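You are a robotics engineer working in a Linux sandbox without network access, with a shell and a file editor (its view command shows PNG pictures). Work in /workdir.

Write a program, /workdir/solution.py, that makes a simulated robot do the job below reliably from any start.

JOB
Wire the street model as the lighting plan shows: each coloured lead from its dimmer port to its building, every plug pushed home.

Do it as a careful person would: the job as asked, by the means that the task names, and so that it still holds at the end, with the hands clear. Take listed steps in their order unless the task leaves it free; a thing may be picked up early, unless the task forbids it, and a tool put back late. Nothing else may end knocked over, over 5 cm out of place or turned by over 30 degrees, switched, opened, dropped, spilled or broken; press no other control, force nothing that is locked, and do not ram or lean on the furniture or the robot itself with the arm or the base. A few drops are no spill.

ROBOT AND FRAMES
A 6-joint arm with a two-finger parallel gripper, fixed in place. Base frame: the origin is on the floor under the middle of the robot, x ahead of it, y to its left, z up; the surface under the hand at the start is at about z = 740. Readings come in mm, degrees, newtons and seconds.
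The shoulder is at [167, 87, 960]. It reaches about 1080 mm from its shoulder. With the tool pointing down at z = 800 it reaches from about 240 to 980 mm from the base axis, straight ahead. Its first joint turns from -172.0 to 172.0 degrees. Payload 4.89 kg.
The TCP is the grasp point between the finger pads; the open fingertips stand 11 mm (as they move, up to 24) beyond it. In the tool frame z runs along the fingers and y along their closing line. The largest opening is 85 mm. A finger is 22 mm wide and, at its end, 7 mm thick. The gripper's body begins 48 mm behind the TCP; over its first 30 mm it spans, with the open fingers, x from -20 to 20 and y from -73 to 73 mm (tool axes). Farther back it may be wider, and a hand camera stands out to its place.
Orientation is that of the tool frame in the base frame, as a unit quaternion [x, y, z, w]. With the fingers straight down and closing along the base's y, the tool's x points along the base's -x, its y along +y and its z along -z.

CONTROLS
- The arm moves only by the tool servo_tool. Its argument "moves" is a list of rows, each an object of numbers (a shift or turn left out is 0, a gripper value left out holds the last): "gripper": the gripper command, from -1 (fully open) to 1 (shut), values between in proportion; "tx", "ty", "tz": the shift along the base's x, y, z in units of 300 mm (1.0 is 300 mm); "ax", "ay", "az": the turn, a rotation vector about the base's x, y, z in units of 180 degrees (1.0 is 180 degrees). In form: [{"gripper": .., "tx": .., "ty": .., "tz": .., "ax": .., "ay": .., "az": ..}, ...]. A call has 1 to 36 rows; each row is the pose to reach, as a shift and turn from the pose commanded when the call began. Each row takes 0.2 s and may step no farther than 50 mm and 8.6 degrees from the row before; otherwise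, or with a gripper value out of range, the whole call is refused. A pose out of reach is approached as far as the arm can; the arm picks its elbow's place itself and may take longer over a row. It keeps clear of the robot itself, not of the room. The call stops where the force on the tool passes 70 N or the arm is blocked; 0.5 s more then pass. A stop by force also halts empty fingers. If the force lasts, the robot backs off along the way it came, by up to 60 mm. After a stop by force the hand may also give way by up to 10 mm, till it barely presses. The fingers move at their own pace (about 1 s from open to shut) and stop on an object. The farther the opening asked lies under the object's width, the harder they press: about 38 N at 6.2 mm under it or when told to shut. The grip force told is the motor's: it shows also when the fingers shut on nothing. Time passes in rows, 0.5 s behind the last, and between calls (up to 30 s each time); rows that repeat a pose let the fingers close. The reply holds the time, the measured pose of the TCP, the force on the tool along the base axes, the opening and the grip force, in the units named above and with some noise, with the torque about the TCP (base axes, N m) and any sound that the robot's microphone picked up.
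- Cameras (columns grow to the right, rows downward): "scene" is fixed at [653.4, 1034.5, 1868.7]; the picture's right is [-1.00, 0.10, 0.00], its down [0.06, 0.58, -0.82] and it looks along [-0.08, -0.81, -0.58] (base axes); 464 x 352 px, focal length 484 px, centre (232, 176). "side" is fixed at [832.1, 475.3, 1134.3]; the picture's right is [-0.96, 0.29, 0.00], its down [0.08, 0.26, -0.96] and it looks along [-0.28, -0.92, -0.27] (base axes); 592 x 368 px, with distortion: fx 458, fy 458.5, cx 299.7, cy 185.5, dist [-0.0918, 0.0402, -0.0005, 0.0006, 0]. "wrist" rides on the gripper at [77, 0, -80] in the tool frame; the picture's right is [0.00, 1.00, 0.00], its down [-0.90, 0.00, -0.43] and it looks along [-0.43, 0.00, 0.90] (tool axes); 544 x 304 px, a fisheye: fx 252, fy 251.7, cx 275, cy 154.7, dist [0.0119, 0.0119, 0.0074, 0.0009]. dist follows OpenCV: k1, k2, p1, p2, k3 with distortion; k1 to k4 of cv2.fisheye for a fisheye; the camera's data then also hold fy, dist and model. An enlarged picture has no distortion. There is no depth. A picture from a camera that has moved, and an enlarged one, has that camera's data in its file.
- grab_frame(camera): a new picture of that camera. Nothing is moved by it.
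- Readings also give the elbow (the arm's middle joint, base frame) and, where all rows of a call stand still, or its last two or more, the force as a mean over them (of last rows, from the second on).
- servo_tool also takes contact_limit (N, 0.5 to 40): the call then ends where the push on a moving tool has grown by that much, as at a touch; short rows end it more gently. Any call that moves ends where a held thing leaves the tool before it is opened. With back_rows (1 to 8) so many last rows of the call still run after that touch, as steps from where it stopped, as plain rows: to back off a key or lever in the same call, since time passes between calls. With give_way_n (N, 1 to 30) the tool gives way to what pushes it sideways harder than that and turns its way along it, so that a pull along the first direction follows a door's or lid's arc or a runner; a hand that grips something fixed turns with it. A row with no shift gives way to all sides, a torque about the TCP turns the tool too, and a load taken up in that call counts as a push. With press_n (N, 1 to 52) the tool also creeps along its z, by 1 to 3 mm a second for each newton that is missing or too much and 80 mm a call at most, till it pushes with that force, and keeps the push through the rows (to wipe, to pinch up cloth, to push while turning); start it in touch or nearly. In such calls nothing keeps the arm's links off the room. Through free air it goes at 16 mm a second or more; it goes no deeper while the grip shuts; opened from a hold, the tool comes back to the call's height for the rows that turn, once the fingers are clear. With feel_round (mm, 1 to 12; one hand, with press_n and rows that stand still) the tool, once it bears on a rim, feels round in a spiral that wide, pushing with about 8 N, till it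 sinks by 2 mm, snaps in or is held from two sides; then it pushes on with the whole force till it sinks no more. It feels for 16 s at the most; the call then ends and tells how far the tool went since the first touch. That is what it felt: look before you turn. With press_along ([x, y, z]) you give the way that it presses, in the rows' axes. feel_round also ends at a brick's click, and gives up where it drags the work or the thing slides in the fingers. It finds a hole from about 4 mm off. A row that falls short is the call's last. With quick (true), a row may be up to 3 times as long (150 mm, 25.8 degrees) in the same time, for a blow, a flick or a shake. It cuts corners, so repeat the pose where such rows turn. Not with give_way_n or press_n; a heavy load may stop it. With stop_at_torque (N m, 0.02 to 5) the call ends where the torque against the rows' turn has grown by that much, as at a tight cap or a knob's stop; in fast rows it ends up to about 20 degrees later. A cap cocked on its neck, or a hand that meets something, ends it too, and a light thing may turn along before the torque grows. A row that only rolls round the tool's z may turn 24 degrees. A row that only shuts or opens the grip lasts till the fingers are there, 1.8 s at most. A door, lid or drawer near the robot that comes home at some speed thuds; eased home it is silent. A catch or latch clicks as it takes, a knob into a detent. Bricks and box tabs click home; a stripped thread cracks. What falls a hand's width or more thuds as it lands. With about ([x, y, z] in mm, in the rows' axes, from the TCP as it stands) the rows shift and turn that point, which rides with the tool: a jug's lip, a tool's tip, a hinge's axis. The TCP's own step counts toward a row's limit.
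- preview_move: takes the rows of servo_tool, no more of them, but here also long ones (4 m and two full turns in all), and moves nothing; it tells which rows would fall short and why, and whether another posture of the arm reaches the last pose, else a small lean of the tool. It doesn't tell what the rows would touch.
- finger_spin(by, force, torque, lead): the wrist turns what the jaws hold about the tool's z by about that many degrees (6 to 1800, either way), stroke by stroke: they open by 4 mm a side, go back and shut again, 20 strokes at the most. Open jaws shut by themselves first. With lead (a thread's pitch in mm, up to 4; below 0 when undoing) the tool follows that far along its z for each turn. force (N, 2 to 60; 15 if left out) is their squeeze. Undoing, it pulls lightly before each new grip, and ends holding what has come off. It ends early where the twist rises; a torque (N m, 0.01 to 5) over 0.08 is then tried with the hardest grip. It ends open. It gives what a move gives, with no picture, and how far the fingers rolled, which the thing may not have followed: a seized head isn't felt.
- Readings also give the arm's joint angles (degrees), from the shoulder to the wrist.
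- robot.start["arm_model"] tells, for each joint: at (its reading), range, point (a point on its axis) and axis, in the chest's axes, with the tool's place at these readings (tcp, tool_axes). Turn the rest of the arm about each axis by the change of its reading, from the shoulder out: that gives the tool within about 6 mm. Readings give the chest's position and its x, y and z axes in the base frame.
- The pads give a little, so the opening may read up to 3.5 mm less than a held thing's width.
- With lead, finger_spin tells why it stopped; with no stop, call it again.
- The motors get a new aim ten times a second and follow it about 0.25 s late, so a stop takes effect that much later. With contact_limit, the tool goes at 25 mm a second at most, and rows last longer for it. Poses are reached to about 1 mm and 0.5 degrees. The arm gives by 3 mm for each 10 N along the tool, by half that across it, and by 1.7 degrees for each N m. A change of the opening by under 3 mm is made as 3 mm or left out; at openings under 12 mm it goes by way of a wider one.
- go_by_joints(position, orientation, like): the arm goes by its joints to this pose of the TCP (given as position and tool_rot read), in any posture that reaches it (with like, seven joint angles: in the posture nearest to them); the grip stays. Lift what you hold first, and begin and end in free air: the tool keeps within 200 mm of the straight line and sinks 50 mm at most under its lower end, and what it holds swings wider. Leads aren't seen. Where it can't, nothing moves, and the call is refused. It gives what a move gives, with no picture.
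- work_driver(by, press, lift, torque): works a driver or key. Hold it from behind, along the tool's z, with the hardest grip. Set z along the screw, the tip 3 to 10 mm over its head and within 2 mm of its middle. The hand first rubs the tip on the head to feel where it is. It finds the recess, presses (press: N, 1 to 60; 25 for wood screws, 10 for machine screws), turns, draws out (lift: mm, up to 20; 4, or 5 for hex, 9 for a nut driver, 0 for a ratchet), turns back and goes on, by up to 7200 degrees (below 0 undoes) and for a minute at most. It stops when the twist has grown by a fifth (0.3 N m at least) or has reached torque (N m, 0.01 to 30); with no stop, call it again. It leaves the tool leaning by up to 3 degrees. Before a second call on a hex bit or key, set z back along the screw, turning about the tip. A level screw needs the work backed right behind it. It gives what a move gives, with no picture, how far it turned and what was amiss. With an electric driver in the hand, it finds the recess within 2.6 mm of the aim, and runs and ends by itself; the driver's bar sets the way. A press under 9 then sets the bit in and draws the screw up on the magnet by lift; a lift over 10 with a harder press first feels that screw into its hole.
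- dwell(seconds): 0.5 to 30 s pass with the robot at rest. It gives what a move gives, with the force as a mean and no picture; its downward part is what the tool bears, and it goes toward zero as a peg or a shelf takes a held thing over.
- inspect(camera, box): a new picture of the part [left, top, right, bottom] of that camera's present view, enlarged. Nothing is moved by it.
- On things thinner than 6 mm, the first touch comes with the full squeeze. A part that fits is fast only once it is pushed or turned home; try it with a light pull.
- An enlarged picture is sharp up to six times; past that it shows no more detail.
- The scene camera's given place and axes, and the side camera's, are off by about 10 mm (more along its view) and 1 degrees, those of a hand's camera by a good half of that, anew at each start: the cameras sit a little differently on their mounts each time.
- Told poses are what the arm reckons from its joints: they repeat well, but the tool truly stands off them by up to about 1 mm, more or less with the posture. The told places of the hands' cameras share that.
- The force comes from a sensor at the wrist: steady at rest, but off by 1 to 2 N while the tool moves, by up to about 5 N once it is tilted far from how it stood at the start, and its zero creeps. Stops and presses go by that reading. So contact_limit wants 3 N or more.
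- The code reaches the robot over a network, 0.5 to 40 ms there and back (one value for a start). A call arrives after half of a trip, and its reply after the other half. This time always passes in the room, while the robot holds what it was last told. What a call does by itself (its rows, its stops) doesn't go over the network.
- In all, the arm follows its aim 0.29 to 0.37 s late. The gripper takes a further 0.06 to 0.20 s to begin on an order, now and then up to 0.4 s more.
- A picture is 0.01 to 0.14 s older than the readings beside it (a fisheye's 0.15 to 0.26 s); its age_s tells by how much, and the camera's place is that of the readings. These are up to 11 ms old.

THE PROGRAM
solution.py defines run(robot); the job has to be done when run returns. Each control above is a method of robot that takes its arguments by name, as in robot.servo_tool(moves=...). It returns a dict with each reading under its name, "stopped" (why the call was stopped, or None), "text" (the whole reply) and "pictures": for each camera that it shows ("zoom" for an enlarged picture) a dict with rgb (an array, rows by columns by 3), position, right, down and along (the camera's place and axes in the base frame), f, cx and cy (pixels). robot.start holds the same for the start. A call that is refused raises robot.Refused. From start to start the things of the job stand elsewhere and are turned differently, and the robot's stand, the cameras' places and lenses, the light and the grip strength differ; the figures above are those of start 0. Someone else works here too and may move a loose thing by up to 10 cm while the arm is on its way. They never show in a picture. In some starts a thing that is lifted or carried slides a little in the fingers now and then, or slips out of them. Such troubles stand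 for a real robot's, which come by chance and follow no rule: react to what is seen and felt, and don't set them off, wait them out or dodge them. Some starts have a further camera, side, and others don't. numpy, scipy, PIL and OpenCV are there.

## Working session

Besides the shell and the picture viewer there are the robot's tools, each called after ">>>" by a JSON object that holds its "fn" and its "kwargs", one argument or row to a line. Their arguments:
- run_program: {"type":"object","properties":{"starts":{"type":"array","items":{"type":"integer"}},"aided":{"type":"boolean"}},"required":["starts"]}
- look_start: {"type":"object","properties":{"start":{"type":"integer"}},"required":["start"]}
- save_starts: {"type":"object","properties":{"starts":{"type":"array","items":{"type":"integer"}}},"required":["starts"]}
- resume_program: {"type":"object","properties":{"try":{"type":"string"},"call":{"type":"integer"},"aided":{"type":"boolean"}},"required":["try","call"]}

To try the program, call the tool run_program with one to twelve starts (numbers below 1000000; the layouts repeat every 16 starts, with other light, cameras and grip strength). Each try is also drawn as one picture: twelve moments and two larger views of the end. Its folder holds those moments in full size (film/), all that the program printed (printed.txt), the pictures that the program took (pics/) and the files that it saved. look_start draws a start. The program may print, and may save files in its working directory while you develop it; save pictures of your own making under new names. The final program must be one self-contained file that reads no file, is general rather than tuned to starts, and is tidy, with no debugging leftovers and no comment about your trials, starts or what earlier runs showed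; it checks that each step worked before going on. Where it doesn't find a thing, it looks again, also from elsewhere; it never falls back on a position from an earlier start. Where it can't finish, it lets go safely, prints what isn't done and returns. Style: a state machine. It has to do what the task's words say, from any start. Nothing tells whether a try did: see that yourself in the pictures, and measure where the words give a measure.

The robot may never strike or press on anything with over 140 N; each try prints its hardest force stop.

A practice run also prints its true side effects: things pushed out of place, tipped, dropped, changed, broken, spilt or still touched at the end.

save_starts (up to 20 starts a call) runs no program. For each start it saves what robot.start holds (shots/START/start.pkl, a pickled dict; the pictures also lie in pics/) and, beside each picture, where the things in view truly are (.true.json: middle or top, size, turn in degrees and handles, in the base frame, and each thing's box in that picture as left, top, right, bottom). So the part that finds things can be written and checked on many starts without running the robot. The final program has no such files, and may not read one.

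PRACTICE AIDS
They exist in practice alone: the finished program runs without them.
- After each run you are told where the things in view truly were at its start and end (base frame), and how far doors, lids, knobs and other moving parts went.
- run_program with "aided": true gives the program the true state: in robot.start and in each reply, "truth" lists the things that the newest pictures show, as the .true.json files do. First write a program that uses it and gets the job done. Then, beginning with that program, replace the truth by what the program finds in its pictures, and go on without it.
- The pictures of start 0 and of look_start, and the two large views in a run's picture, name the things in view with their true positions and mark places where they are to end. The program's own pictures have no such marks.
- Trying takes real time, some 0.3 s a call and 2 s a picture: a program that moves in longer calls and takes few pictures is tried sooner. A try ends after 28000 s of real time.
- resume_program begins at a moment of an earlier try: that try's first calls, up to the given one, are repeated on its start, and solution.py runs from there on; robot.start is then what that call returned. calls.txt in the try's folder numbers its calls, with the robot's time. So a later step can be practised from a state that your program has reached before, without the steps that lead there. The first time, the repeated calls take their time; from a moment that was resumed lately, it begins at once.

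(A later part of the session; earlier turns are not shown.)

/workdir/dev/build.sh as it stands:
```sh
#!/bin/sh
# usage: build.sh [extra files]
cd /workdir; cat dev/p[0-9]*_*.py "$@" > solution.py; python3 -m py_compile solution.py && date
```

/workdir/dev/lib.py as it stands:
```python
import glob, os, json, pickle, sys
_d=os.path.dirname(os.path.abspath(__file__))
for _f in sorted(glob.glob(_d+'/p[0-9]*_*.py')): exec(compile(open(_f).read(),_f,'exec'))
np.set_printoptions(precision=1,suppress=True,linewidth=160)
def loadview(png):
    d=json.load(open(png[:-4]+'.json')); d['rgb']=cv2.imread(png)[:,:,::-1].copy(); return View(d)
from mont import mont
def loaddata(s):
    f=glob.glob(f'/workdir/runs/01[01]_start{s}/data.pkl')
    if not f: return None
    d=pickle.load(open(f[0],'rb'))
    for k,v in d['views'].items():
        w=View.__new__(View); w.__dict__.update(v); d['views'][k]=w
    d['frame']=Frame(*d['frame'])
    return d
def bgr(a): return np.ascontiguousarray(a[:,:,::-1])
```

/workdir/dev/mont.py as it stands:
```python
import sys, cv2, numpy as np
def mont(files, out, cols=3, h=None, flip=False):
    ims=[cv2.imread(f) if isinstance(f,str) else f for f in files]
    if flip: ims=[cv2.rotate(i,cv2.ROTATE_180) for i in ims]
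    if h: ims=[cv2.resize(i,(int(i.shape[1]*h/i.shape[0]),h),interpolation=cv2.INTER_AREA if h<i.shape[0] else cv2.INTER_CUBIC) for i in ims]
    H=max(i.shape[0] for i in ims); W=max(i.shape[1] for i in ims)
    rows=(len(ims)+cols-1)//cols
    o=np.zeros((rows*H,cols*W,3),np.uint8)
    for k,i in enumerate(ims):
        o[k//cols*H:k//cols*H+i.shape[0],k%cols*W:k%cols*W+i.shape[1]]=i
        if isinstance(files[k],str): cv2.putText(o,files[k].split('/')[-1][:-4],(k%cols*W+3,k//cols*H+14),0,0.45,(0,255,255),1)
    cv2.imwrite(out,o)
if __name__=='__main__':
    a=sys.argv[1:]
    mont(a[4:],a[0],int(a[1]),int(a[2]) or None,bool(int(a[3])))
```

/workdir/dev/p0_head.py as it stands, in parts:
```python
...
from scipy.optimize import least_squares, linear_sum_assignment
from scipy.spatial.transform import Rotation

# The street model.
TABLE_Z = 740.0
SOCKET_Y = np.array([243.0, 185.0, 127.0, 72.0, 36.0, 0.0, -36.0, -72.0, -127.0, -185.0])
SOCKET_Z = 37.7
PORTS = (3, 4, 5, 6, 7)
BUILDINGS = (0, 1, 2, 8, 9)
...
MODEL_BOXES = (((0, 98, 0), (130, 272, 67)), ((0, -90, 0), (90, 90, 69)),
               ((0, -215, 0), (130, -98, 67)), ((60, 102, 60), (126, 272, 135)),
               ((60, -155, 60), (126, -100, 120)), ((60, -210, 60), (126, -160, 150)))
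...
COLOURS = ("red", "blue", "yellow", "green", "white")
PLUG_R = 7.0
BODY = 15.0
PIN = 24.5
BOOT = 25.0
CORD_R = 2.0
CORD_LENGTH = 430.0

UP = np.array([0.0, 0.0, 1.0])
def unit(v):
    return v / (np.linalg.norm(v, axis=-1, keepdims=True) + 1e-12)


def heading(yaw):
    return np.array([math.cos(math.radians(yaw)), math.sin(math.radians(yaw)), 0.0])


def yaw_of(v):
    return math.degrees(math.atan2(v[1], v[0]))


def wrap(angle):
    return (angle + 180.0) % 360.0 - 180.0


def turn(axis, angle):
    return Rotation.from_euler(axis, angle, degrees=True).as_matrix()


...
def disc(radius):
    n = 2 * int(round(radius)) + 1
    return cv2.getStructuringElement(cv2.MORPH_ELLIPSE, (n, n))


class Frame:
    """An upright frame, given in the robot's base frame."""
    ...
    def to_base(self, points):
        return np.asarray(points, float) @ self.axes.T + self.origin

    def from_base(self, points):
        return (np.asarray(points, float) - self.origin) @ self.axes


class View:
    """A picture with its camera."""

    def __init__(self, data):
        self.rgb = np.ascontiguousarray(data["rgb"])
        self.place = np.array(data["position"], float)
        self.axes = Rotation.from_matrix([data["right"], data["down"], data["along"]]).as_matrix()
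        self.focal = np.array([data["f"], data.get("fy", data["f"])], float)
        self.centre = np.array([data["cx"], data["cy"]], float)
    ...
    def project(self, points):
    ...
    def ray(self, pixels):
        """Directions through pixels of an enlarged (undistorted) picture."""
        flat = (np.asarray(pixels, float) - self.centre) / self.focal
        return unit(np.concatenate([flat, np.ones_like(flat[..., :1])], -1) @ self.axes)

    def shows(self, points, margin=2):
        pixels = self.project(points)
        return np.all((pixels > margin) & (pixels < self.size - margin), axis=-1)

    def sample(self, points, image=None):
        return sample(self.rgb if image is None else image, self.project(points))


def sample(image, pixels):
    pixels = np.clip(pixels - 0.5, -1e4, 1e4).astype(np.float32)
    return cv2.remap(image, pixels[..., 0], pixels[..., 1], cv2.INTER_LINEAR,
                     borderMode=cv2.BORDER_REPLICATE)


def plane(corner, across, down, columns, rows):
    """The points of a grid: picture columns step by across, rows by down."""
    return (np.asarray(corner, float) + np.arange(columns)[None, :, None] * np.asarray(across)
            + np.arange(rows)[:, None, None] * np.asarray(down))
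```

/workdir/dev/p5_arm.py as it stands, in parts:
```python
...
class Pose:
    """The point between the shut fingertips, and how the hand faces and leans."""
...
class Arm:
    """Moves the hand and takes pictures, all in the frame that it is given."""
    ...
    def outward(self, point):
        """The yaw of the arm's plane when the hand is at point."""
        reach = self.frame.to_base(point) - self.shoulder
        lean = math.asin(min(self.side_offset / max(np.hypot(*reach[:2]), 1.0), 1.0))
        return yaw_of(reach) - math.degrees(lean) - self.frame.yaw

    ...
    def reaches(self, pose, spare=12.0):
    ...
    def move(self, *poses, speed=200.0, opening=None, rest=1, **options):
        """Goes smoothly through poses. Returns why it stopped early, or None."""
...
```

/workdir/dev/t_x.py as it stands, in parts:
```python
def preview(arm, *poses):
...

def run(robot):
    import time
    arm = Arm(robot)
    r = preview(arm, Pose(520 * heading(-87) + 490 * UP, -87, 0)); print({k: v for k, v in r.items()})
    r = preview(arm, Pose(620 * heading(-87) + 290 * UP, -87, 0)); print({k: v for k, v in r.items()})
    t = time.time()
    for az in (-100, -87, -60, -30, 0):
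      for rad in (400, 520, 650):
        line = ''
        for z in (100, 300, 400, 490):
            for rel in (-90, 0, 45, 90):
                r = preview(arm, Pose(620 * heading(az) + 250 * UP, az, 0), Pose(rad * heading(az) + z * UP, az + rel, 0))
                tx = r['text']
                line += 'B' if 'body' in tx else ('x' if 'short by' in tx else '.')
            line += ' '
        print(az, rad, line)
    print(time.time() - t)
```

```bash
cd /workdir; cat > dev/p2_colour.py <<'E'


# ---------------------------------------------------------------- colours

# Each colour as a multiple of the table's grey under the same light.
TINTS = {"red": (1.30, 0.42, 0.36), "blue": (0.39, 0.65, 1.19), "yellow": (1.45, 1.19, 0.28),
         "green": (0.42, 0.94, 0.54), "white": (1.68, 1.65, 1.59)}


def tint(scaled, colour):
    """How much of the colour each pixel holds (about 0 to 1), with grey scaled to 1."""
    pure = np.array(TINTS[colour], np.float32)
    light = scaled.mean(-1)
    hue = scaled - light[..., None]
    strength = np.linalg.norm(hue, axis=-1) + 1e-6
    if colour == "white":
        return np.where(strength < 0.13 * light, (light - 1.0) / (pure.mean() - 1.0), 0.0)
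    pure = pure - pure.mean()
    along = hue @ unit(pure)
    return np.where(along > 0.92 * strength, along / np.linalg.norm(pure), 0.0)


def parts(mask, least=1):
    """The connected parts of a mask with at least so many pixels, the largest first."""
    count, labels, stats, _ = cv2.connectedComponentsWithStats(mask.astype(np.uint8))
    areas = stats[:, cv2.CC_STAT_AREA]
    return [labels == k for k in sorted(range(1, count), key=lambda k: -areas[k]) if areas[k] >= least]


def grown(mask, radius):
    return cv2.dilate(mask.astype(np.uint8), disc(radius)) > 0


def depth_in(mask):
    """Each pixel's distance from the mask's outside."""
    return cv2.distanceTransform(mask.astype(np.uint8), cv2.DIST_L2, cv2.DIST_MASK_PRECISE)


def pixels_of(mask):
    return np.argwhere(mask)[:, ::-1] + 0.5
E
cat > dev/p3_plan.py <<'E'


# ---------------------------------------------------------------- reading the plan

def find_bar(view, colour):
    """The pixels of both ends of the plan's drawing of a lead, the left one first, or None."""
    rgb = view.rgb.astype(np.float32)
    light = rgb.mean(2)
    paper = np.median(rgb[light >= np.percentile(light, 92)], axis=0)
    for bar in parts(tint(1.6 * rgb / paper, colour) > 0.45, 150)[:6]:
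        if np.median(light[grown(bar, 6) & ~grown(bar, 3)]) < 0.8 * paper.mean():
            continue
        depth = depth_in(bar)
        blocks = parts(depth > 0.62 * depth.max())
        if len(blocks) == 2:
            ends = np.array([pixels_of(grown(b, 0.6 * depth.max()) & bar).mean(0) for b in blocks])
            if np.linalg.norm(ends[0] - ends[1]) > 8 * depth.max():
                return ends[np.argsort(-view.ray(ends)[:, 1])]
    return None
E
python3 - <<'E'
import sys; sys.path.insert(0,'dev'); from lib import *
for s in range(16,32):
    d=loaddata(s)
    if d is None or s==19: continue
    v=d['views']['plan']
    B=[find_bar(v,c) for c in COLOURS[:4]]
    if any(b is None for b in B): print(s,[b is None for b in B]); continue
    # card corners
    light=v.rgb.mean(2); paper=np.percentile(light,92)
    seed=((B[1][0]+B[1][1]+B[2][0]+B[2][1])/4).astype(int)
    m=light>0.9*paper
    m=cv2.morphologyEx(m.astype(np.uint8),cv2.MORPH_OPEN,disc(1))
    P=parts(m)[0]
    hull=cv2.convexHull(pixels_of(P).astype(np.float32))
    q=cv2.approxPolyDP(hull,8,True)[:,0]
    if len(q)!=4: print(s,len(q)); continue
    r=v.ray(q); top=np.argsort(-r[:,2]); t=top[:2]; b=top[2:]
    q=np.array([q[t[np.argmax(r[t,1])]],q[t[np.argmin(r[t,1])]],q[b[np.argmax(r[b,1])]],q[b[np.argmin(r[b,1])]]])
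    def card(x,u,w):
        F=Frame((x[0],x[1],x[5]),x[2]); return F.to_base(np.stack([w*np.sin(np.radians(x[3])),u,w*np.cos(np.radians(x[3]))],-1))
    f=least_squares(lambda x:(v.project(card(x,np.array([210,-210,210,-210.]),np.array([x[4],x[4],0,0])))-q).ravel(),[200,0,0,25,297,0])
    x=f.x
    H=cv2.getPerspectiveTransform(q.astype(np.float32),np.array([[210,x[4]],[-210,x[4]],[210,0],[-210,0]],np.float32))
    uv=cv2.perspectiveTransform(np.array(B,np.float32).reshape(-1,1,2),H)[:,0].reshape(4,2,2)
    print(s,x,round(f.cost,1),uv[:,:,0].mean(0),uv[:,:,1].mean(1))
    if s==22: print(d['frame'].from_base([782,-639,872]),-129+90-d['frame'].yaw)
    if s==27: print(d['frame'].from_base([801,-555,872]),-126+90-d['frame'].yaw)
E
```

```text
16 [247.4   7.9  -7.2  29.9 288.6  10.8] 5.5 [127.3 -35.2] [210.9 176.9 143.2 109.4]
17 5
18 [263.9  65.2  17.9  30.  290.    9.8] 3.5 [126.4 -36. ] [213.3 179.5 145.8 111.9]
21 [284.2 -25.9 -15.3  28.8 295.1   2.9] 11.2 [127.1 -35.7] [217.9 184.  150.3 116.3]
22 5
23 5
24 [263.5   6.7  10.9  28.9 291.2   9.3] 0.3 [124.4 -37.9] [214.1 180.4 146.7 112.8]
25 [ 241.  -103.5  -11.3   29.3  289.2    9.9] 1.4 [124.4 -38.5] [212.1 178.2 144.6 110.9]
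26 5
27 [253.5  88.5  10.5  30.3 295.8   5.4] 1.7 [125.6 -36.8] [218.6 184.7 150.9 117.2]
[338.7 104.6 131.9] 9.005523556695074
28 [247.5  85.    2.9  30.2 293.2   6.1] 10.6 [125.8 -37.2] [216.3 182.2 148.4 114.6]
29 [222.3 -35.6   3.5  30.  284.8  13.5] 7.0 [121.2 -43.6] [207.7 173.7 139.6 105.6]
30 5
31 [257.7 -82.   14.1  31.3 294.6   3.5] 6.1 [121.8 -43.5] [216.4 182.2 148.  113.6]
```

```bash
cd /workdir; cat > dev/p3_plan.py <<'E'


# ---------------------------------------------------------------- reading the plan

# The card leans back. Places on it are measured to the left of its middle, and up its slope.
CARD_LEAN = math.radians(30.0)
CARD_BOX = ((-10, -210, 0), (180, 210, 264))
BAR_ENDS = np.array([126.0, -37.0])
ROWS_UP = 217.5 - 33.8 * np.arange(5)


def on_card(card, left, up):
    left, up = np.broadcast_arrays(left, up)
    return card.to_base(np.stack([up * math.sin(CARD_LEAN), left, 4.5 + up * math.cos(CARD_LEAN)], -1))


def find_bar(view, colour):
    """The pixels of both ends of the plan's drawing of a lead, the left one first, or None."""
    rgb = view.rgb.astype(np.float32)
    light = rgb.mean(2)
    paper = np.median(rgb[light >= np.percentile(light, 92)], axis=0)
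    for bar in parts(tint(1.6 * rgb / paper, colour) > 0.45, 150)[:6]:
        if np.median(light[grown(bar, 6) & ~grown(bar, 3)]) < 0.8 * paper.mean():
            continue
        depth = depth_in(bar)
        blocks = parts(depth > 0.62 * depth.max())
        if len(blocks) == 2:
            ends = np.array([pixels_of(grown(b, 0.6 * depth.max()) & bar).mean(0) for b in blocks])
            if np.linalg.norm(ends[0] - ends[1]) > 8 * depth.max():
                return ends[np.argsort(-view.ray(ends)[:, 1])]
    return None


def find_card(view):
    """The card's frame and the colours of its rows from the top down, or None.

    The white lead's row is the one that the four coloured drawings leave free.
    """
    bars = {colour: find_bar(view, colour) for colour in COLOURS if colour != "white"}
    if any(bar is None for bar in bars.values()):
        return None
    order = sorted(bars, key=lambda colour: -view.ray(bars[colour].mean(0))[2])
    seen = np.array([bars[colour] for colour in order])

    def fit(white_row):
        up = np.delete(ROWS_UP, white_row)[:, None]
        return least_squares(lambda x: (view.project(on_card(Frame((*x[:2], 0), x[2]), BAR_ENDS, up))
                                        - seen).ravel(), (250.0, 0.0, 0.0))

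    fits = [fit(row) for row in range(len(ROWS_UP))]
    white_row = int(np.argmin([f.cost for f in fits]))
    best = fits[white_row]
    if np.abs(best.fun).max() > 0.03 * np.linalg.norm(seen[0, 0] - seen[0, 1]):
        return None
    order.insert(white_row, "white")
    return Frame((*best.x[:2], 0), best.x[2]), order


def word_shape(view, grid):
    """The ink of the word on a grid of points, cut out and scaled to a standard size."""
    grey = view.sample(grid).mean(2).astype(np.float32)
    light, dark = np.percentile(grey, (75, 3))
    ink = np.clip((light - grey) / max(light - dark, 1.0), 0, 1)
    rows = parts((ink > 0.5).mean(1)[:, None] > 0.08)
    if not rows:
        return np.zeros(24 * 120)
    ink = ink[rows[0][:, 0]]
    columns = np.flatnonzero((ink > 0.5).mean(0) > 0.08)
    shape = cv2.resize(ink[:, columns[0]:columns[-1] + 1], (120, 24), interpolation=cv2.INTER_AREA)
    shape = cv2.GaussianBlur(shape, (0, 0), 1.5)
    return unit((shape - shape.mean()).ravel())


def name_on_model(view, socket):
    return word_shape(view, plane((0, SOCKET_Y[socket] + 27, 64.5), (0, -0.2, 0), (0, 0, -0.2), 270, 85))


def name_on_card(view, card, row):
    return word_shape(view, on_card(card, np.arange(-55, -206, -0.5),
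                                    ROWS_UP[row] + np.arange(16, -16, -0.5)[:, None]))


def read_plan(view, names):
    """The card's frame and each colour's (port, building) sockets, or None if it is unclear.

    The words on the card are compared with names, the words over the buildings' sockets.
    """
    found = find_card(view)
    if found is None:
        return None
    card, colours = found
    words = np.array([name_on_card(view, card, row) for row in range(len(colours))])
    likeness = words @ np.array([names[socket] for socket in BUILDINGS]).T
    rows, columns = linear_sum_assignment(-likeness)
    if likeness[rows, columns].min() < 0.5 or (likeness.argmax(1) != columns).any():
        return None
    return card, {colours[r]: (PORTS[r], BUILDINGS[c]) for r, c in zip(rows, columns)}
E
python3 - <<'E'
import sys; sys.path.insert(0,'dev'); from lib import *
np.set_printoptions(precision=2)
rowsim=[]
for s in range(16,32):
    d=loaddata(s)
    if d is None or s==19: continue
    V=d['views']; v=V['plan']
    names={k:name_on_model(V['label2'] if k<3 else V['label6'],k) for k in BUILDINGS}
    r=read_plan(v,names)
    f=find_card(v)
    if f is None: print(s,'no card'); continue
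    words=np.array([name_on_card(v,f[0],k) for k in range(5)])
    L=words@np.array([names[k] for k in BUILDINGS]).T
    S=np.sort(L,1)
    print(s,f[0].origin,round(f[0].yaw,1),r and list(r[1].values()),S[:,-1],S[:,-2])
    if s in(16,22,25): rowsim.append(np.vstack([np.hstack([w.reshape(24,120) for w in words[[2,0,4,1,3]]]),np.hstack([names[k].reshape(24,120) for k in BUILDINGS])]))
im=np.vstack(rowsim); cv2.imwrite('v/a.png',cv2.resize(np.clip(128-im*3000,0,255).astype(np.uint8),None,fx=2,fy=2))
E
```

```text
16 [243.98   8.32   0.  ] -7.9 [(3, 1), (4, 8), (5, 0), (6, 9), (7, 2)] [0.99 0.98 0.99 0.99 0.99] [0.16 0.23 0.17 0.25 0.11]
17 [237.79  36.18   0.  ] -16.5 [(3, 1), (4, 8), (5, 0), (6, 9), (7, 2)] [0.98 0.99 0.99 0.99 0.98] [0.16 0.27 0.15 0.24 0.16]
18 [262.67  66.05   0.  ] 16.3 [(3, 1), (4, 8), (5, 0), (6, 9), (7, 2)] [0.99 0.97 0.99 0.96 0.99] [0.17 0.21 0.15 0.32 0.13]
21 [280.39 -26.15   0.  ] -15.9 [(3, 1), (4, 8), (5, 0), (6, 9), (7, 2)] [0.98 0.96 0.98 0.99 0.99] [0.17 0.24 0.15 0.31 0.11]
22 [200.14  20.32   0.  ] 6.3 [(3, 1), (4, 8), (5, 0), (6, 9), (7, 2)] [0.98 0.99 0.99 0.98 0.99] [0.17 0.27 0.17 0.28 0.15]
23 [232.16   3.45   0.  ] 15.3 [(3, 1), (4, 8), (5, 0), (6, 9), (7, 2)] [0.99 0.99 0.99 0.98 0.99] [0.16 0.23 0.14 0.26 0.14]
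24 [263.59   6.09   0.  ] 10.0 [(3, 1), (4, 8), (5, 0), (6, 9), (7, 2)] [0.99 0.99 0.99 0.98 0.98] [0.16 0.27 0.17 0.27 0.13]
25 [ 238.97 -106.12    0.  ] -11.3 [(3, 1), (4, 8), (5, 0), (6, 9), (7, 2)] [0.99 0.99 0.99 0.98 0.99] [0.16 0.28 0.16 0.24 0.16]
26 [251.81  26.13   0.  ] 15.7 [(3, 1), (4, 8), (5, 0), (6, 9), (7, 2)] [0.99 0.99 0.99 0.99 0.99] [0.16 0.26 0.15 0.29 0.12]
27 [255.7  89.1   0. ] 9.5 [(3, 1), (4, 8), (5, 0), (6, 9), (7, 2)] [1.   0.96 0.99 0.99 0.99] [0.17 0.22 0.15 0.27 0.12]
28 [245.49  82.29   0.  ] 2.5 [(3, 1), (4, 8), (5, 0), (6, 9), (7, 2)] [0.99 0.99 0.99 0.99 0.99] [0.16 0.24 0.16 0.29 0.09]
29 [217.7  -40.55   0.  ] 4.3 [(3, 1), (4, 8), (5, 0), (6, 9), (7, 2)] [0.99 0.99 0.99 0.98 0.99] [0.15 0.28 0.18 0.26 0.13]
30 [210.64   8.35   0.  ] 1.4 [(3, 1), (4, 8), (5, 0), (6, 9), (7, 2)] [0.99 0.98 0.99 0.99 0.99] [0.15 0.25 0.19 0.22 0.14]
31 [254.2 -86.2   0. ] 15.5 [(3, 1), (4, 8), (5, 0), (6, 9), (7, 2)] [0.98 0.97 0.99 0.95 0.98] [0.17 0.34 0.17 0.31 0.16]
```

View /workdir/v/a.png

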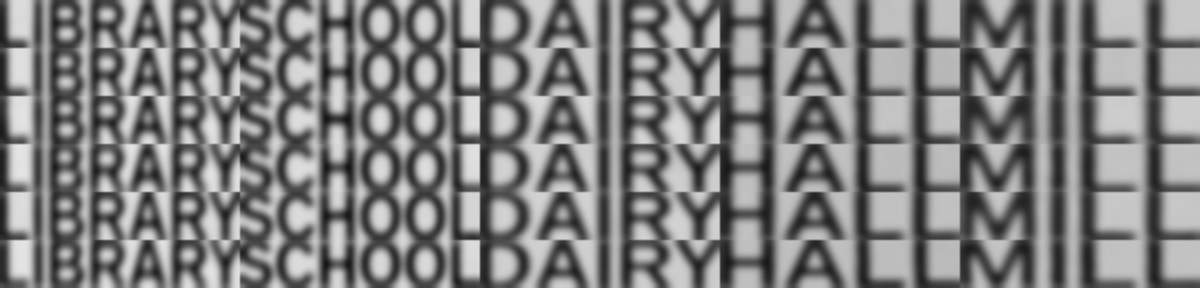

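```bash
cd /workdir; cat > dev/x_ortho.py <<'E'
import sys; sys.path.insert(0,'dev'); from lib import *
ims=[]
for s in map(int,sys.argv[1:]):
    d=loaddata(s); V=d['views']
    grid=plane((400,750,3),(0,-2,0),(-2,0,0),750,350)
    out=np.zeros((350,750,3),np.uint8)
    for k in V:
        if k[:4] in('left','righ'):
            v=V[k]; ok=v.shows(grid)&((grid[...,1]>0)==(k[0]=='l'))
            out[ok]=v.sample(grid)[ok]
    out=bgr(out); px=lambda p:(int((750-p[1])/2),int((400-p[0])/2))
    for lo,hi in MODEL_BOXES: cv2.rectangle(out,px(lo),px(hi),(0,255,255),1)
    c=find_card(V['plan'])
    if c: cv2.polylines(out,[np.array([px(c[0].to_base([a,b,0])) for a,b in((-10,-210),(-10,210),(180,210),(180,-210))])],True,(255,0,255),1)
    b=d['frame'].from_base([60,0,740]); cv2.circle(out,px(b),int(915/2),(0,0,255),1)
    cv2.putText(out,str(s),(5,20),0,0.7,(255,255,255),2)
    ims.append(out)
mont(ims,'v/a.png',2)
E
python3 dev/x_ortho.py 16 17 18 21 22 23 24 25
```

```text
(no output)
```

View /workdir/v/a.png

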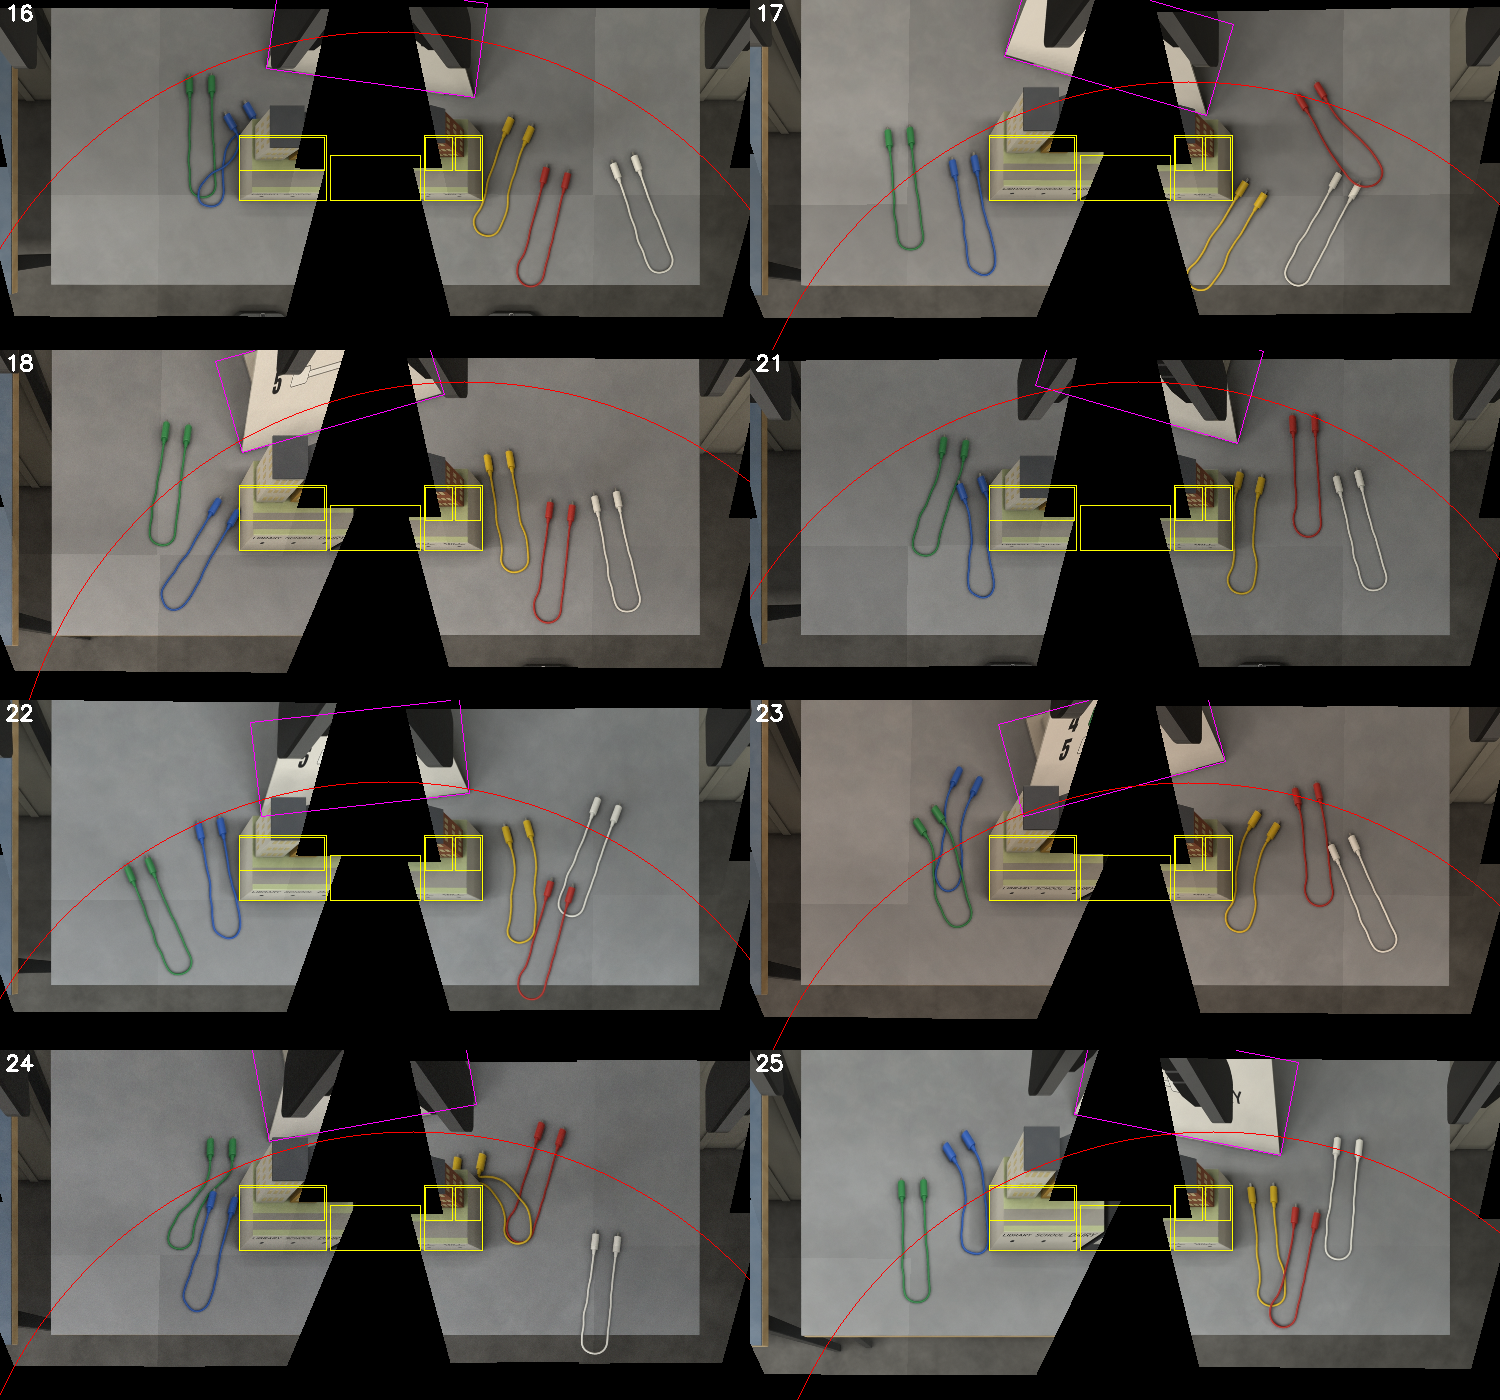

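```bash
cd /workdir; python3 - <<'E'
s=open('dev/t_x.py').read()
s=s[:s.index('def run')]+'''def run(robot):
    arm = Arm(robot)
    arm.move(Pose(620 * heading(-55) + 300 * UP, -55, 0))
    out = open('map.txt', 'w')
    for z in (60, 200, 330, 450):
      for rad in (320, 380, 440, 520, 620, 800):
        best = None
        for az in (-100, -92, -86, -80, -74, -68, -60, -50, -40, -30):
            p = Pose(rad * heading(az) + z * UP, -45, 5)
            r = preview(arm, p)
            tx = r['text']
            if 'short by' not in tx:
                best = az; break
        print(z, rad, best, best and round(arm.outward(p.point)), arm.reaches(p), file=out)
    print(tx[:600], [k for k in r], file=out)
    print(preview(arm, Pose(400 * heading(-95) + z * UP, -45, 5))['text'][:700], file=out)
'''
open('dev/t_x.py','w').write(s)
E
dev/build.sh dev/t_x.py
```

```text
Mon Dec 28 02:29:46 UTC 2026
```

>>> {"fn": "run_program", "kwargs": {
  "starts": [0],
  "aided": true
}}

```text
start 0: the program ran to its end; ended at 5 s after 102 calls; force stops 0; side effects: none; picture: runs/014_start0/film.png
truly, at the start (base frame, mm): red model lead middle [199.0, -564.0, 743.0]; red plug middle [282.0, -662.0, 747.0], turned -149.0 degrees; red plug middle [245.0, -685.0, 747.0], turned -149.0 degrees; blue model lead middle [748.0, -223.0, 744.0]; blue plug middle [803.0, -291.0, 747.0], turned -105.0 degrees; blue plug middle [791.0, -334.0, 747.0], turned -105.0 degrees; yellow model lead middle [328.0, -574.0, 743.0]; yellow plug middle [404.0, -681.0, 747.0], turned -158.0 degrees; yellow plug middle [363.0, -697.0, 747.0], turned -158.0 degrees; green model lead middle [804.0, -213.0, 743.0]; green plug middle [911.0, -285.0, 747.0], turned -134.0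 degrees; green plug middle [881.0, -317.0, 747.0], turned -134.0 degrees; white model lead middle [64.0, -735.0, 743.0]; white plug middle [189.0, -768.0, 747.0], turned -115.0 degrees; white plug middle [170.0, -808.0, 747.0], turned -115.0 degrees
truly, at the end (base frame, mm): red model lead middle [199.0, -564.0, 743.0]; red plug middle [282.0, -662.0, 747.0], turned -149.0 degrees; red plug middle [245.0, -685.0, 747.0], turned -149.0 degrees; blue model lead middle [748.0, -223.0, 744.0]; blue plug middle [803.0, -291.0, 747.0], turned -105.0 degrees; blue plug middle [791.0, -334.0, 747.0], turned -105.0 degrees; yellow model lead middle [328.0, -574.0, 743.0]; yellow plug middle [404.0, -681.0, 747.0], turned -158.0 degrees; yellow plug middle [363.0, -697.0, 747.0], turned -158.0 degrees; green model lead middle [804.0, -213.0, 743.0]; green plug middle [911.0, -285.0, 747.0], turned -134.0 degrees; green plug middle [881.0, -317.0, 747.0], turned -134.0 degrees; white model lead middle [64.0, -735.0, 743.0]; white plug middle [189.0, -768.0, 747.0], turned -115.0 degrees; white plug middle [170.0, -808.0, 747.0], turned -115.0 degrees; lighting plan middle [718.0, -621.0, 872.0], turned -143.0 degrees
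```

```bash
cd /workdir; cat runs/014_start0/map.txt
```

```text
60 320 -68 -105 False
60 380 -68 -99 True
60 440 -80 -106 True
60 520 -86 -108 True
60 620 -86 -104 True
60 800 -100 -114 True
200 320 -68 -105 True
200 380 -74 -104 True
200 440 -74 -100 True
200 520 -86 -108 True
200 620 -86 -104 True
200 800 -100 -114 True
330 320 -68 -105 True
330 380 -74 -104 True
330 440 -74 -100 True
330 520 -86 -108 True
330 620 -86 -104 True
330 800 -100 -114 True
450 320 -50 -87 True
450 380 -60 -91 True
450 440 -74 -100 True
450 520 -86 -108 True
450 620 -86 -104 True
450 800 -74 -88 False
every row is in reach ['stopped', 'text', 'every row is in reach', 'truth', 'pictures']
would fall short: row 3, 4 (row 3: the arm would meet the robot's body; short by 21.0 mm and 1.0 degrees; no clear posture reaches the last pose from here)
```

```bash
cd /workdir; cat > dev/p4_leads.py <<'E'


# ---------------------------------------------------------------- finding the leads

MAP = plane((340.0, 660.0, 4.0), (0, -1, 0), (-1, 0, 0), 1320, 580).astype(np.float32)


def map_pixels(points):
    return (MAP[0, 0, :2] - np.asarray(points)[..., :2])[..., ::-1] + 0.5


def map_places(mask):
    return MAP[mask].astype(float)


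def inside_table(points):
    """How far points lie inside the table's edge."""
    return np.minimum(points[..., :2] - TABLE[0], TABLE[1] - points[..., :2]).min(-1)


@dataclass(frozen=True)
class Plug:
    centre: np.ndarray
    axis: np.ndarray

    def miss(self, origin, rays):
        """By how much each ray passes the body and the boot, and where along the plug."""
        depths = rays @ (self.centre - origin)
        points = origin - self.centre + rays[:, None] * (depths[:, None] + np.arange(-26, 26, 0.5))[..., None]
        along = points @ self.axis
        off = np.linalg.norm(points - along[..., None] * self.axis, axis=-1)
        gaps = np.minimum(np.maximum(abs(along) - BODY, off - PLUG_R),
                          np.maximum(abs(along + BODY) - (BOOT - BODY), off - BOOT_R))
        nearest = np.arange(len(rays)), gaps.argmin(1)
        return gaps[nearest], along[nearest]


def plug_pattern(yaw):
    """Weights that add up to 1.5 over a plug seen from above, and those of its body alone."""
    local = plane((34, 34, 0), (0, -1, 0), (-1, 0, 0), 69, 69) @ turn("z", yaw)
    along, off = local[..., 0], abs(local[..., 1])
    body = (abs(along) < BODY - 0.5) & (off < PLUG_R - 0.5)
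    beside = (abs(along) < BOOT) & (off > PLUG_R + 1.5) & (off < PLUG_R + 4)
    tail = (along < -BODY - 1) & (along > -BOOT - 5) & (off < 2.5)
    ahead = (along > BODY + 1) & (along < BOOT + 5) & (off < PLUG_R)
    shoulders = (along < -BODY - 1.5) & (along > -BOOT) & (off > BOOT_R + 1) & (off < PLUG_R + 1)
    weights = ((body, 1.0), (tail, 0.5), (beside, -0.3), (ahead, -0.4), (shoulders, -0.2))
    return sum(zone * weight / zone.sum() for zone, weight in weights).astype(np.float32), body


PLUG_PATTERNS = {yaw: plug_pattern(yaw) for yaw in range(-180, 180, 4)}


def table_grey(view, seen):
    """The table's colour in a picture, from the places of the map that it shows."""
    places = MAP[::4, ::4][seen[::4, ::4]]
    places = places[inside_table(places) > 5]
    return np.median(view.sample(places[None, :30000])[0], axis=0).astype(np.float32)


def unhidden(view, solids):
    """Which places of the map a picture shows, with none of the solids in the way."""
    clear = np.ones(view.rgb.shape[:2], np.uint8)
    for solid in solids:
        outline = cv2.convexHull(np.clip(view.project(solid.corners(3.0)), -2e4, 2e4).astype(np.int32))
        cv2.fillConvexPoly(clear, outline, 0)
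    return view.shows(MAP) & (view.sample(MAP, clear) > 0)


class Survey:
    """Where each colour lies on the table, as masks with one pixel to the mm."""

    def __init__(self, views, solids):
        self.masks = {colour: np.zeros(MAP.shape[:2], bool) for colour in COLOURS}
        self.seen = np.zeros(MAP.shape[:2], bool)
        self.greys = []
        for view in views:
            seen = unhidden(view, solids)
            self.greys.append(table_grey(view, seen))
            window = ndimage.find_objects(seen.astype(int))[0]
            scaled = view.sample(MAP[window]) / self.greys[-1]
            on_table = seen[window] & (inside_table(MAP[window]) > 3)
            shade = np.clip(100 * np.where(on_table, scaled.mean(2), 1.0), 70, 250).astype(np.uint8)
            scaled *= 100.0 / cv2.medianBlur(shade, 61)[..., None]
            for colour, mask in self.masks.items():
                mask[window] |= (tint(scaled, colour) > 0.42) & seen[window]
            self.seen |= seen
        for colour, mask in self.masks.items():
            self.masks[colour] = np.any([np.zeros_like(mask), *parts(mask, 40)], axis=0)

    def leads(self, but=None):
        return np.any([mask for colour, mask in self.masks.items() if colour != but], axis=0)

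    def pieces(self, colour):
        """Into how many pieces the things over a lead cut it."""
        return len(parts(self.masks[colour]))

    def plugs(self, colour):
        mask, found = self.masks[colour].astype(np.float32), []
        for _ in range(4):
            depth = depth_in(mask)
            row, column = np.unravel_index(depth.argmax(), depth.shape)
            if depth.max() < 5.0 or len(found) == 2:
                break
            crop = cv2.getRectSubPix(mask, (101, 101), (float(column), float(row)))
            scores = {yaw: cv2.minMaxLoc(cv2.matchTemplate(crop, pattern, cv2.TM_CCORR))
                      for yaw, (pattern, _) in PLUG_PATTERNS.items()}
            yaw = max(scores, key=lambda y: scores[y][1])
            _, score, _, (left, top) = scores[yaw]
            centre = MAP[row, column] - np.array([top - 16.0, left - 16.0, 0.0])
            if score > 1.0:
                found.append(Plug(np.r_[centre[:2], PLUG_R], heading(yaw)))
            ends = map_pixels(centre + np.outer((-10, 10), heading(yaw))).astype(int)
            cv2.line(mask, ends[0], ends[1], 0.0, 15)
        return found

    def cord(self, colour):
        """Places along the middle of a lead's cord, and the cord's direction at each."""
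        depth = depth_in(self.masks[colour])
        ridge = (depth > 0.9) & (depth > ndimage.maximum_filter(depth, 3) - 0.3) & ~grown(depth > 4.2, 12)
        places = map_places(ridge)
        directions = []
        for place in places:
            near = places[np.linalg.norm(places - place, axis=1) < 12]
            directions.append(np.linalg.svd(near - near.mean(0))[2][0])
        return places, np.reshape(directions, (-1, 3))

    def near(self, mask, centre, yaw, along, across):
        """The values of a mask on a patch around centre, laid out along yaw and across it."""
        patch = (centre + np.asarray(along)[:, None, None] * heading(yaw)
                 + np.asarray(across)[None, :, None] * heading(yaw + 90))
        return sample(mask.astype(np.uint8), map_pixels(patch)) > 0


def along_cord(places, start):
    """How far each place of a cord is from start, going along the cord (inf if cut off)."""
    points = np.vstack([start, places])[:, :2]
    steps = np.linalg.norm(points[:, None] - points, axis=2) + 1e-3
    longest = np.full(steps.shape, 13.0)
    longest[0] = longest[:, 0] = min(steps[0, 1:].min() + 3.0, 60.0)
    return dijkstra(np.where(steps < longest, steps, 0.0), indices=0)[1:]


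def fit_plug(views, greys, colour, guess):
    """Fits a plug to its outline in close pictures. Returns None where it doesn't fit."""
    outlines = []
    for view, grey in zip(views, greys):
        amount = cv2.GaussianBlur(tint(view.rgb / grey, colour).astype(np.float32), (0, 0), 1.5)
        inner = view.sample(guess.centre + np.arange(-10, 11)[None, :, None] * guess.axis, amount)
        contours, _ = cv2.findContours((amount > 0.35 * np.median(inner)).astype(np.uint8),
                                       cv2.RETR_LIST, cv2.CHAIN_APPROX_NONE)
        outlines.append(view.ray(np.vstack([np.zeros((1, 1, 2)), *contours])[::4, 0] + 0.5))

    def plug_at(x):
        return Plug(x[:3], turn("z", x[3]) @ turn("y", -x[4])[:, 0])

    def misfit(x):
        gaps = [plug_at(x).miss(view.place, rays)[0] - x[5] for view, rays in zip(views, outlines)]
        return np.concatenate(gaps + [[(x[2] - PLUG_R) / 3.0, x[4] / 10.0, x[5]]])

    x = np.r_[guess.centre, yaw_of(guess.axis), 0.0, 0.0]
    for band in (5.0, 1.5):
        for k, view in enumerate(views):
            gaps, along = plug_at(x).miss(view.place, outlines[k])
            outlines[k] = outlines[k][(abs(gaps) < band) & (along > -BOOT + 3)]
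        if min(map(len, outlines)) < 30:
            return None
        fit = least_squares(misfit, x, loss="cauchy", f_scale=band / 6.0, diff_step=None,
                            x_scale=(1, 1, 1, 3, 3, 0.3), max_nfev=30)
        x = fit.x
    return plug_at(x) if np.median(abs(fit.fun)) < 0.4 and x[2] > PLUG_R - 2.5 else None


def plug_gap(view, grey, colour, socket):
    """How far the plug in a socket stands out from home, seen from above; None without a plug."""
    step = 0.25
    grid = plane((0, SOCKET_Y[socket] + 10, SOCKET_Z), (0, -step, 0), (-step, 0, 0), 81, 220)
    width = (tint(view.sample(grid) / grey, colour) > 0.35).sum(1) * step
    body = parts(width[:, None] > PLUG_R + BOOT_R, int(BODY / step))
    return float((np.flatnonzero(body[0])[-1] + 1) * step - 2 * BODY) if body else None
E
python3 - <<'E'
import re
s=open('dev/p0_head.py').read()
s=s.replace("from scipy.spatial.transform import Rotation","from scipy.sparse.csgraph import dijkstra\nfrom scipy.spatial.transform import Rotation")
s=s.replace("TABLE_Z = 740.0\n","TABLE_Z = 740.0\nTABLE = np.array([(-170.0, -650.0), (530.0, 650.0)])\n")
s=s.replace("BOOT = 25.0\n","BOOT = 25.0\nBOOT_R = 3.8\n")
s=s.replace('''class View:''','''class Solid:
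    """An upright box between two corners, which are given in a frame of its own."""

    def __init__(self, low, high, frame=Frame((0, 0, 0), 0)):
        self.low, self.high, self.frame = np.array(low, float), np.array(high, float), frame

    def corners(self, margin=0.0):
        return self.frame.to_base(list(itertools.product(*zip(self.low - margin, self.high + margin))))

    def distance(self, points):
        local = self.frame.from_base(points)
        return np.linalg.norm(np.maximum(np.maximum(self.low - local, local - self.high), 0), axis=-1)


class View:''')
open('dev/p0_head.py','w').write(s)
E
cat > dev/x_survey.py <<'E'
import sys; sys.path.insert(0,'dev'); from lib import *
import time
ims=[]
for s in map(int,sys.argv[1:]):
    d=loaddata(s); V=d['views']; t=time.time()
    c=find_card(V['plan'])
    solids=[Solid(*b) for b in MODEL_BOXES]+[Solid(*CARD_BOX,c[0])]
    S=Survey([V[k] for k in V if k[:4] in('left','righ')],solids)
    out=drawsurvey(S); t1=time.time()-t
    line=''
    for c in COLOURS:
        P=S.plugs(c); line+=f' {c}:{len(P)}/{S.pieces(c)}'
        for p in P:
            cv2.arrowedLine(out,map_pixels(p.centre).astype(int),map_pixels(p.centre+45*p.axis).astype(int),(255,0,255),2)
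            T=[t for t in d['truth'] if t['name']==c+' plug']
            if T:
                tt=min(T,key=lambda t:np.linalg.norm(d['frame'].from_base(t['centre'])-p.centre))
                e=np.linalg.norm((d['frame'].from_base(tt['centre'])-p.centre)[:2]); a=wrap(tt['yaw']+90-d['frame'].yaw-yaw_of(p.axis))
                if e<20 and (e>2.5 or abs(a)>5): line+=f'({e:.0f},{a:.0f})'
    print(s,line,round(t1,1),round(time.time()-t,1))
    cv2.putText(out,str(s),(5,40),0,1.4,(255,255,255),2)
    ims.append(cv2.resize(out,None,fx=0.4,fy=0.4,interpolation=cv2.INTER_AREA))
mont(ims,'v/a.png',3)
E
cat >> dev/lib.py <<'E'
def drawsurvey(S):
    out=np.zeros(MAP.shape,np.uint8); out[S.seen]=70
    for c,col in zip(COLOURS,((0,0,255),(255,100,0),(0,255,255),(0,200,0),(255,255,255))): out[S.masks[c]]=col
    return out
E
python3 dev/x_survey.py 16 17 18 21 22 23 24 25 26 27 28 29 30 31
```

```text
16  red:2/1(3,-2) blue:1/2(4,2) yellow:2/2(3,1) green:2/3(5,1)(5,1) white:2/1(3,-0)(3,-0) 1.0 1.5
17  red:2/1(3,-1) blue:2/1(3,-1) yellow:2/3 green:2/1(5,2)(5,2) white:2/1 1.0 1.5
18  red:2/1(3,1)(3,1) blue:2/1(4,1) yellow:2/1(5,-3)(5,1) green:2/1(5,-0)(6,-0) white:2/1(4,-0)(3,-0) 0.9 1.5
21  red:2/1(5,-1)(5,-1) blue:2/3(5,3)(3,-1) yellow:2/2(4,-1)(3,-1) green:2/1(5,-0)(5,-0) white:2/1(3,-1)(3,-1) 1.0 1.5
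22  red:2/1 blue:2/1(4,0)(4,0) yellow:2/1(3,0) green:2/1(3,-1)(3,-1) white:2/2(4,0)(4,0) 1.0 1.5
23  red:2/1(5,1)(6,1) blue:2/3(8,-1)(8,-1) yellow:2/2(3,1) green:2/1(5,-2)(6,2) white:2/1(4,-0)(4,-0) 1.0 1.5
24  red:2/3(5,-1)(5,-2) blue:2/1(5,1)(4,-3) yellow:1/2(4,-4) green:2/2(8,3)(7,3) white:2/2 1.0 1.5
25  red:2/1(4,2)(3,0) blue:2/2(6,0)(5,0) yellow:2/3(3,-1)(4,1) green:2/1(7,-2)(7,-2) white:2/1(5,-2)(5,-2) 1.1 1.6
26  red:2/1(3,-2)(3,-2) blue:2/1(3,-0) yellow:2/1(3,-2)(3,2) green:2/1(3,2) white:2/1(3,2)(3,2) 1.0 1.5
27  red:2/1(6,-3)(5,0) blue:2/2(4,3)(3,-1) yellow:2/1(3,-3)(3,1) green:2/1(5,0)(5,0) white:2/1(3,1)(3,1) 1.0 1.6
28  red:2/1(5,-1)(5,-1) blue:2/2 yellow:2/2 green:2/1(3,2)(3,-2) white:2/2(4,-0)(5,-0) 1.0 1.5
29  red:2/1(3,-1)(4,-1) blue:2/3(4,2)(4,-2) yellow:2/7(3,-0)(3,-0) green:2/1 white:2/2(3,-1) 1.0 1.5
30  red:2/1(3,1)(4,-1) blue:2/1(4,-0)(3,-0) yellow:2/3(6,1)(4,2) green:2/1(6,-0)(5,-0) white:2/1(6,-2)(6,-2) 1.0 1.6
31  red:2/2 blue:2/1(5,2)(6,2) yellow:2/2 green:2/1(4,-2)(5,-2) white:2/1 1.0 1.5
```

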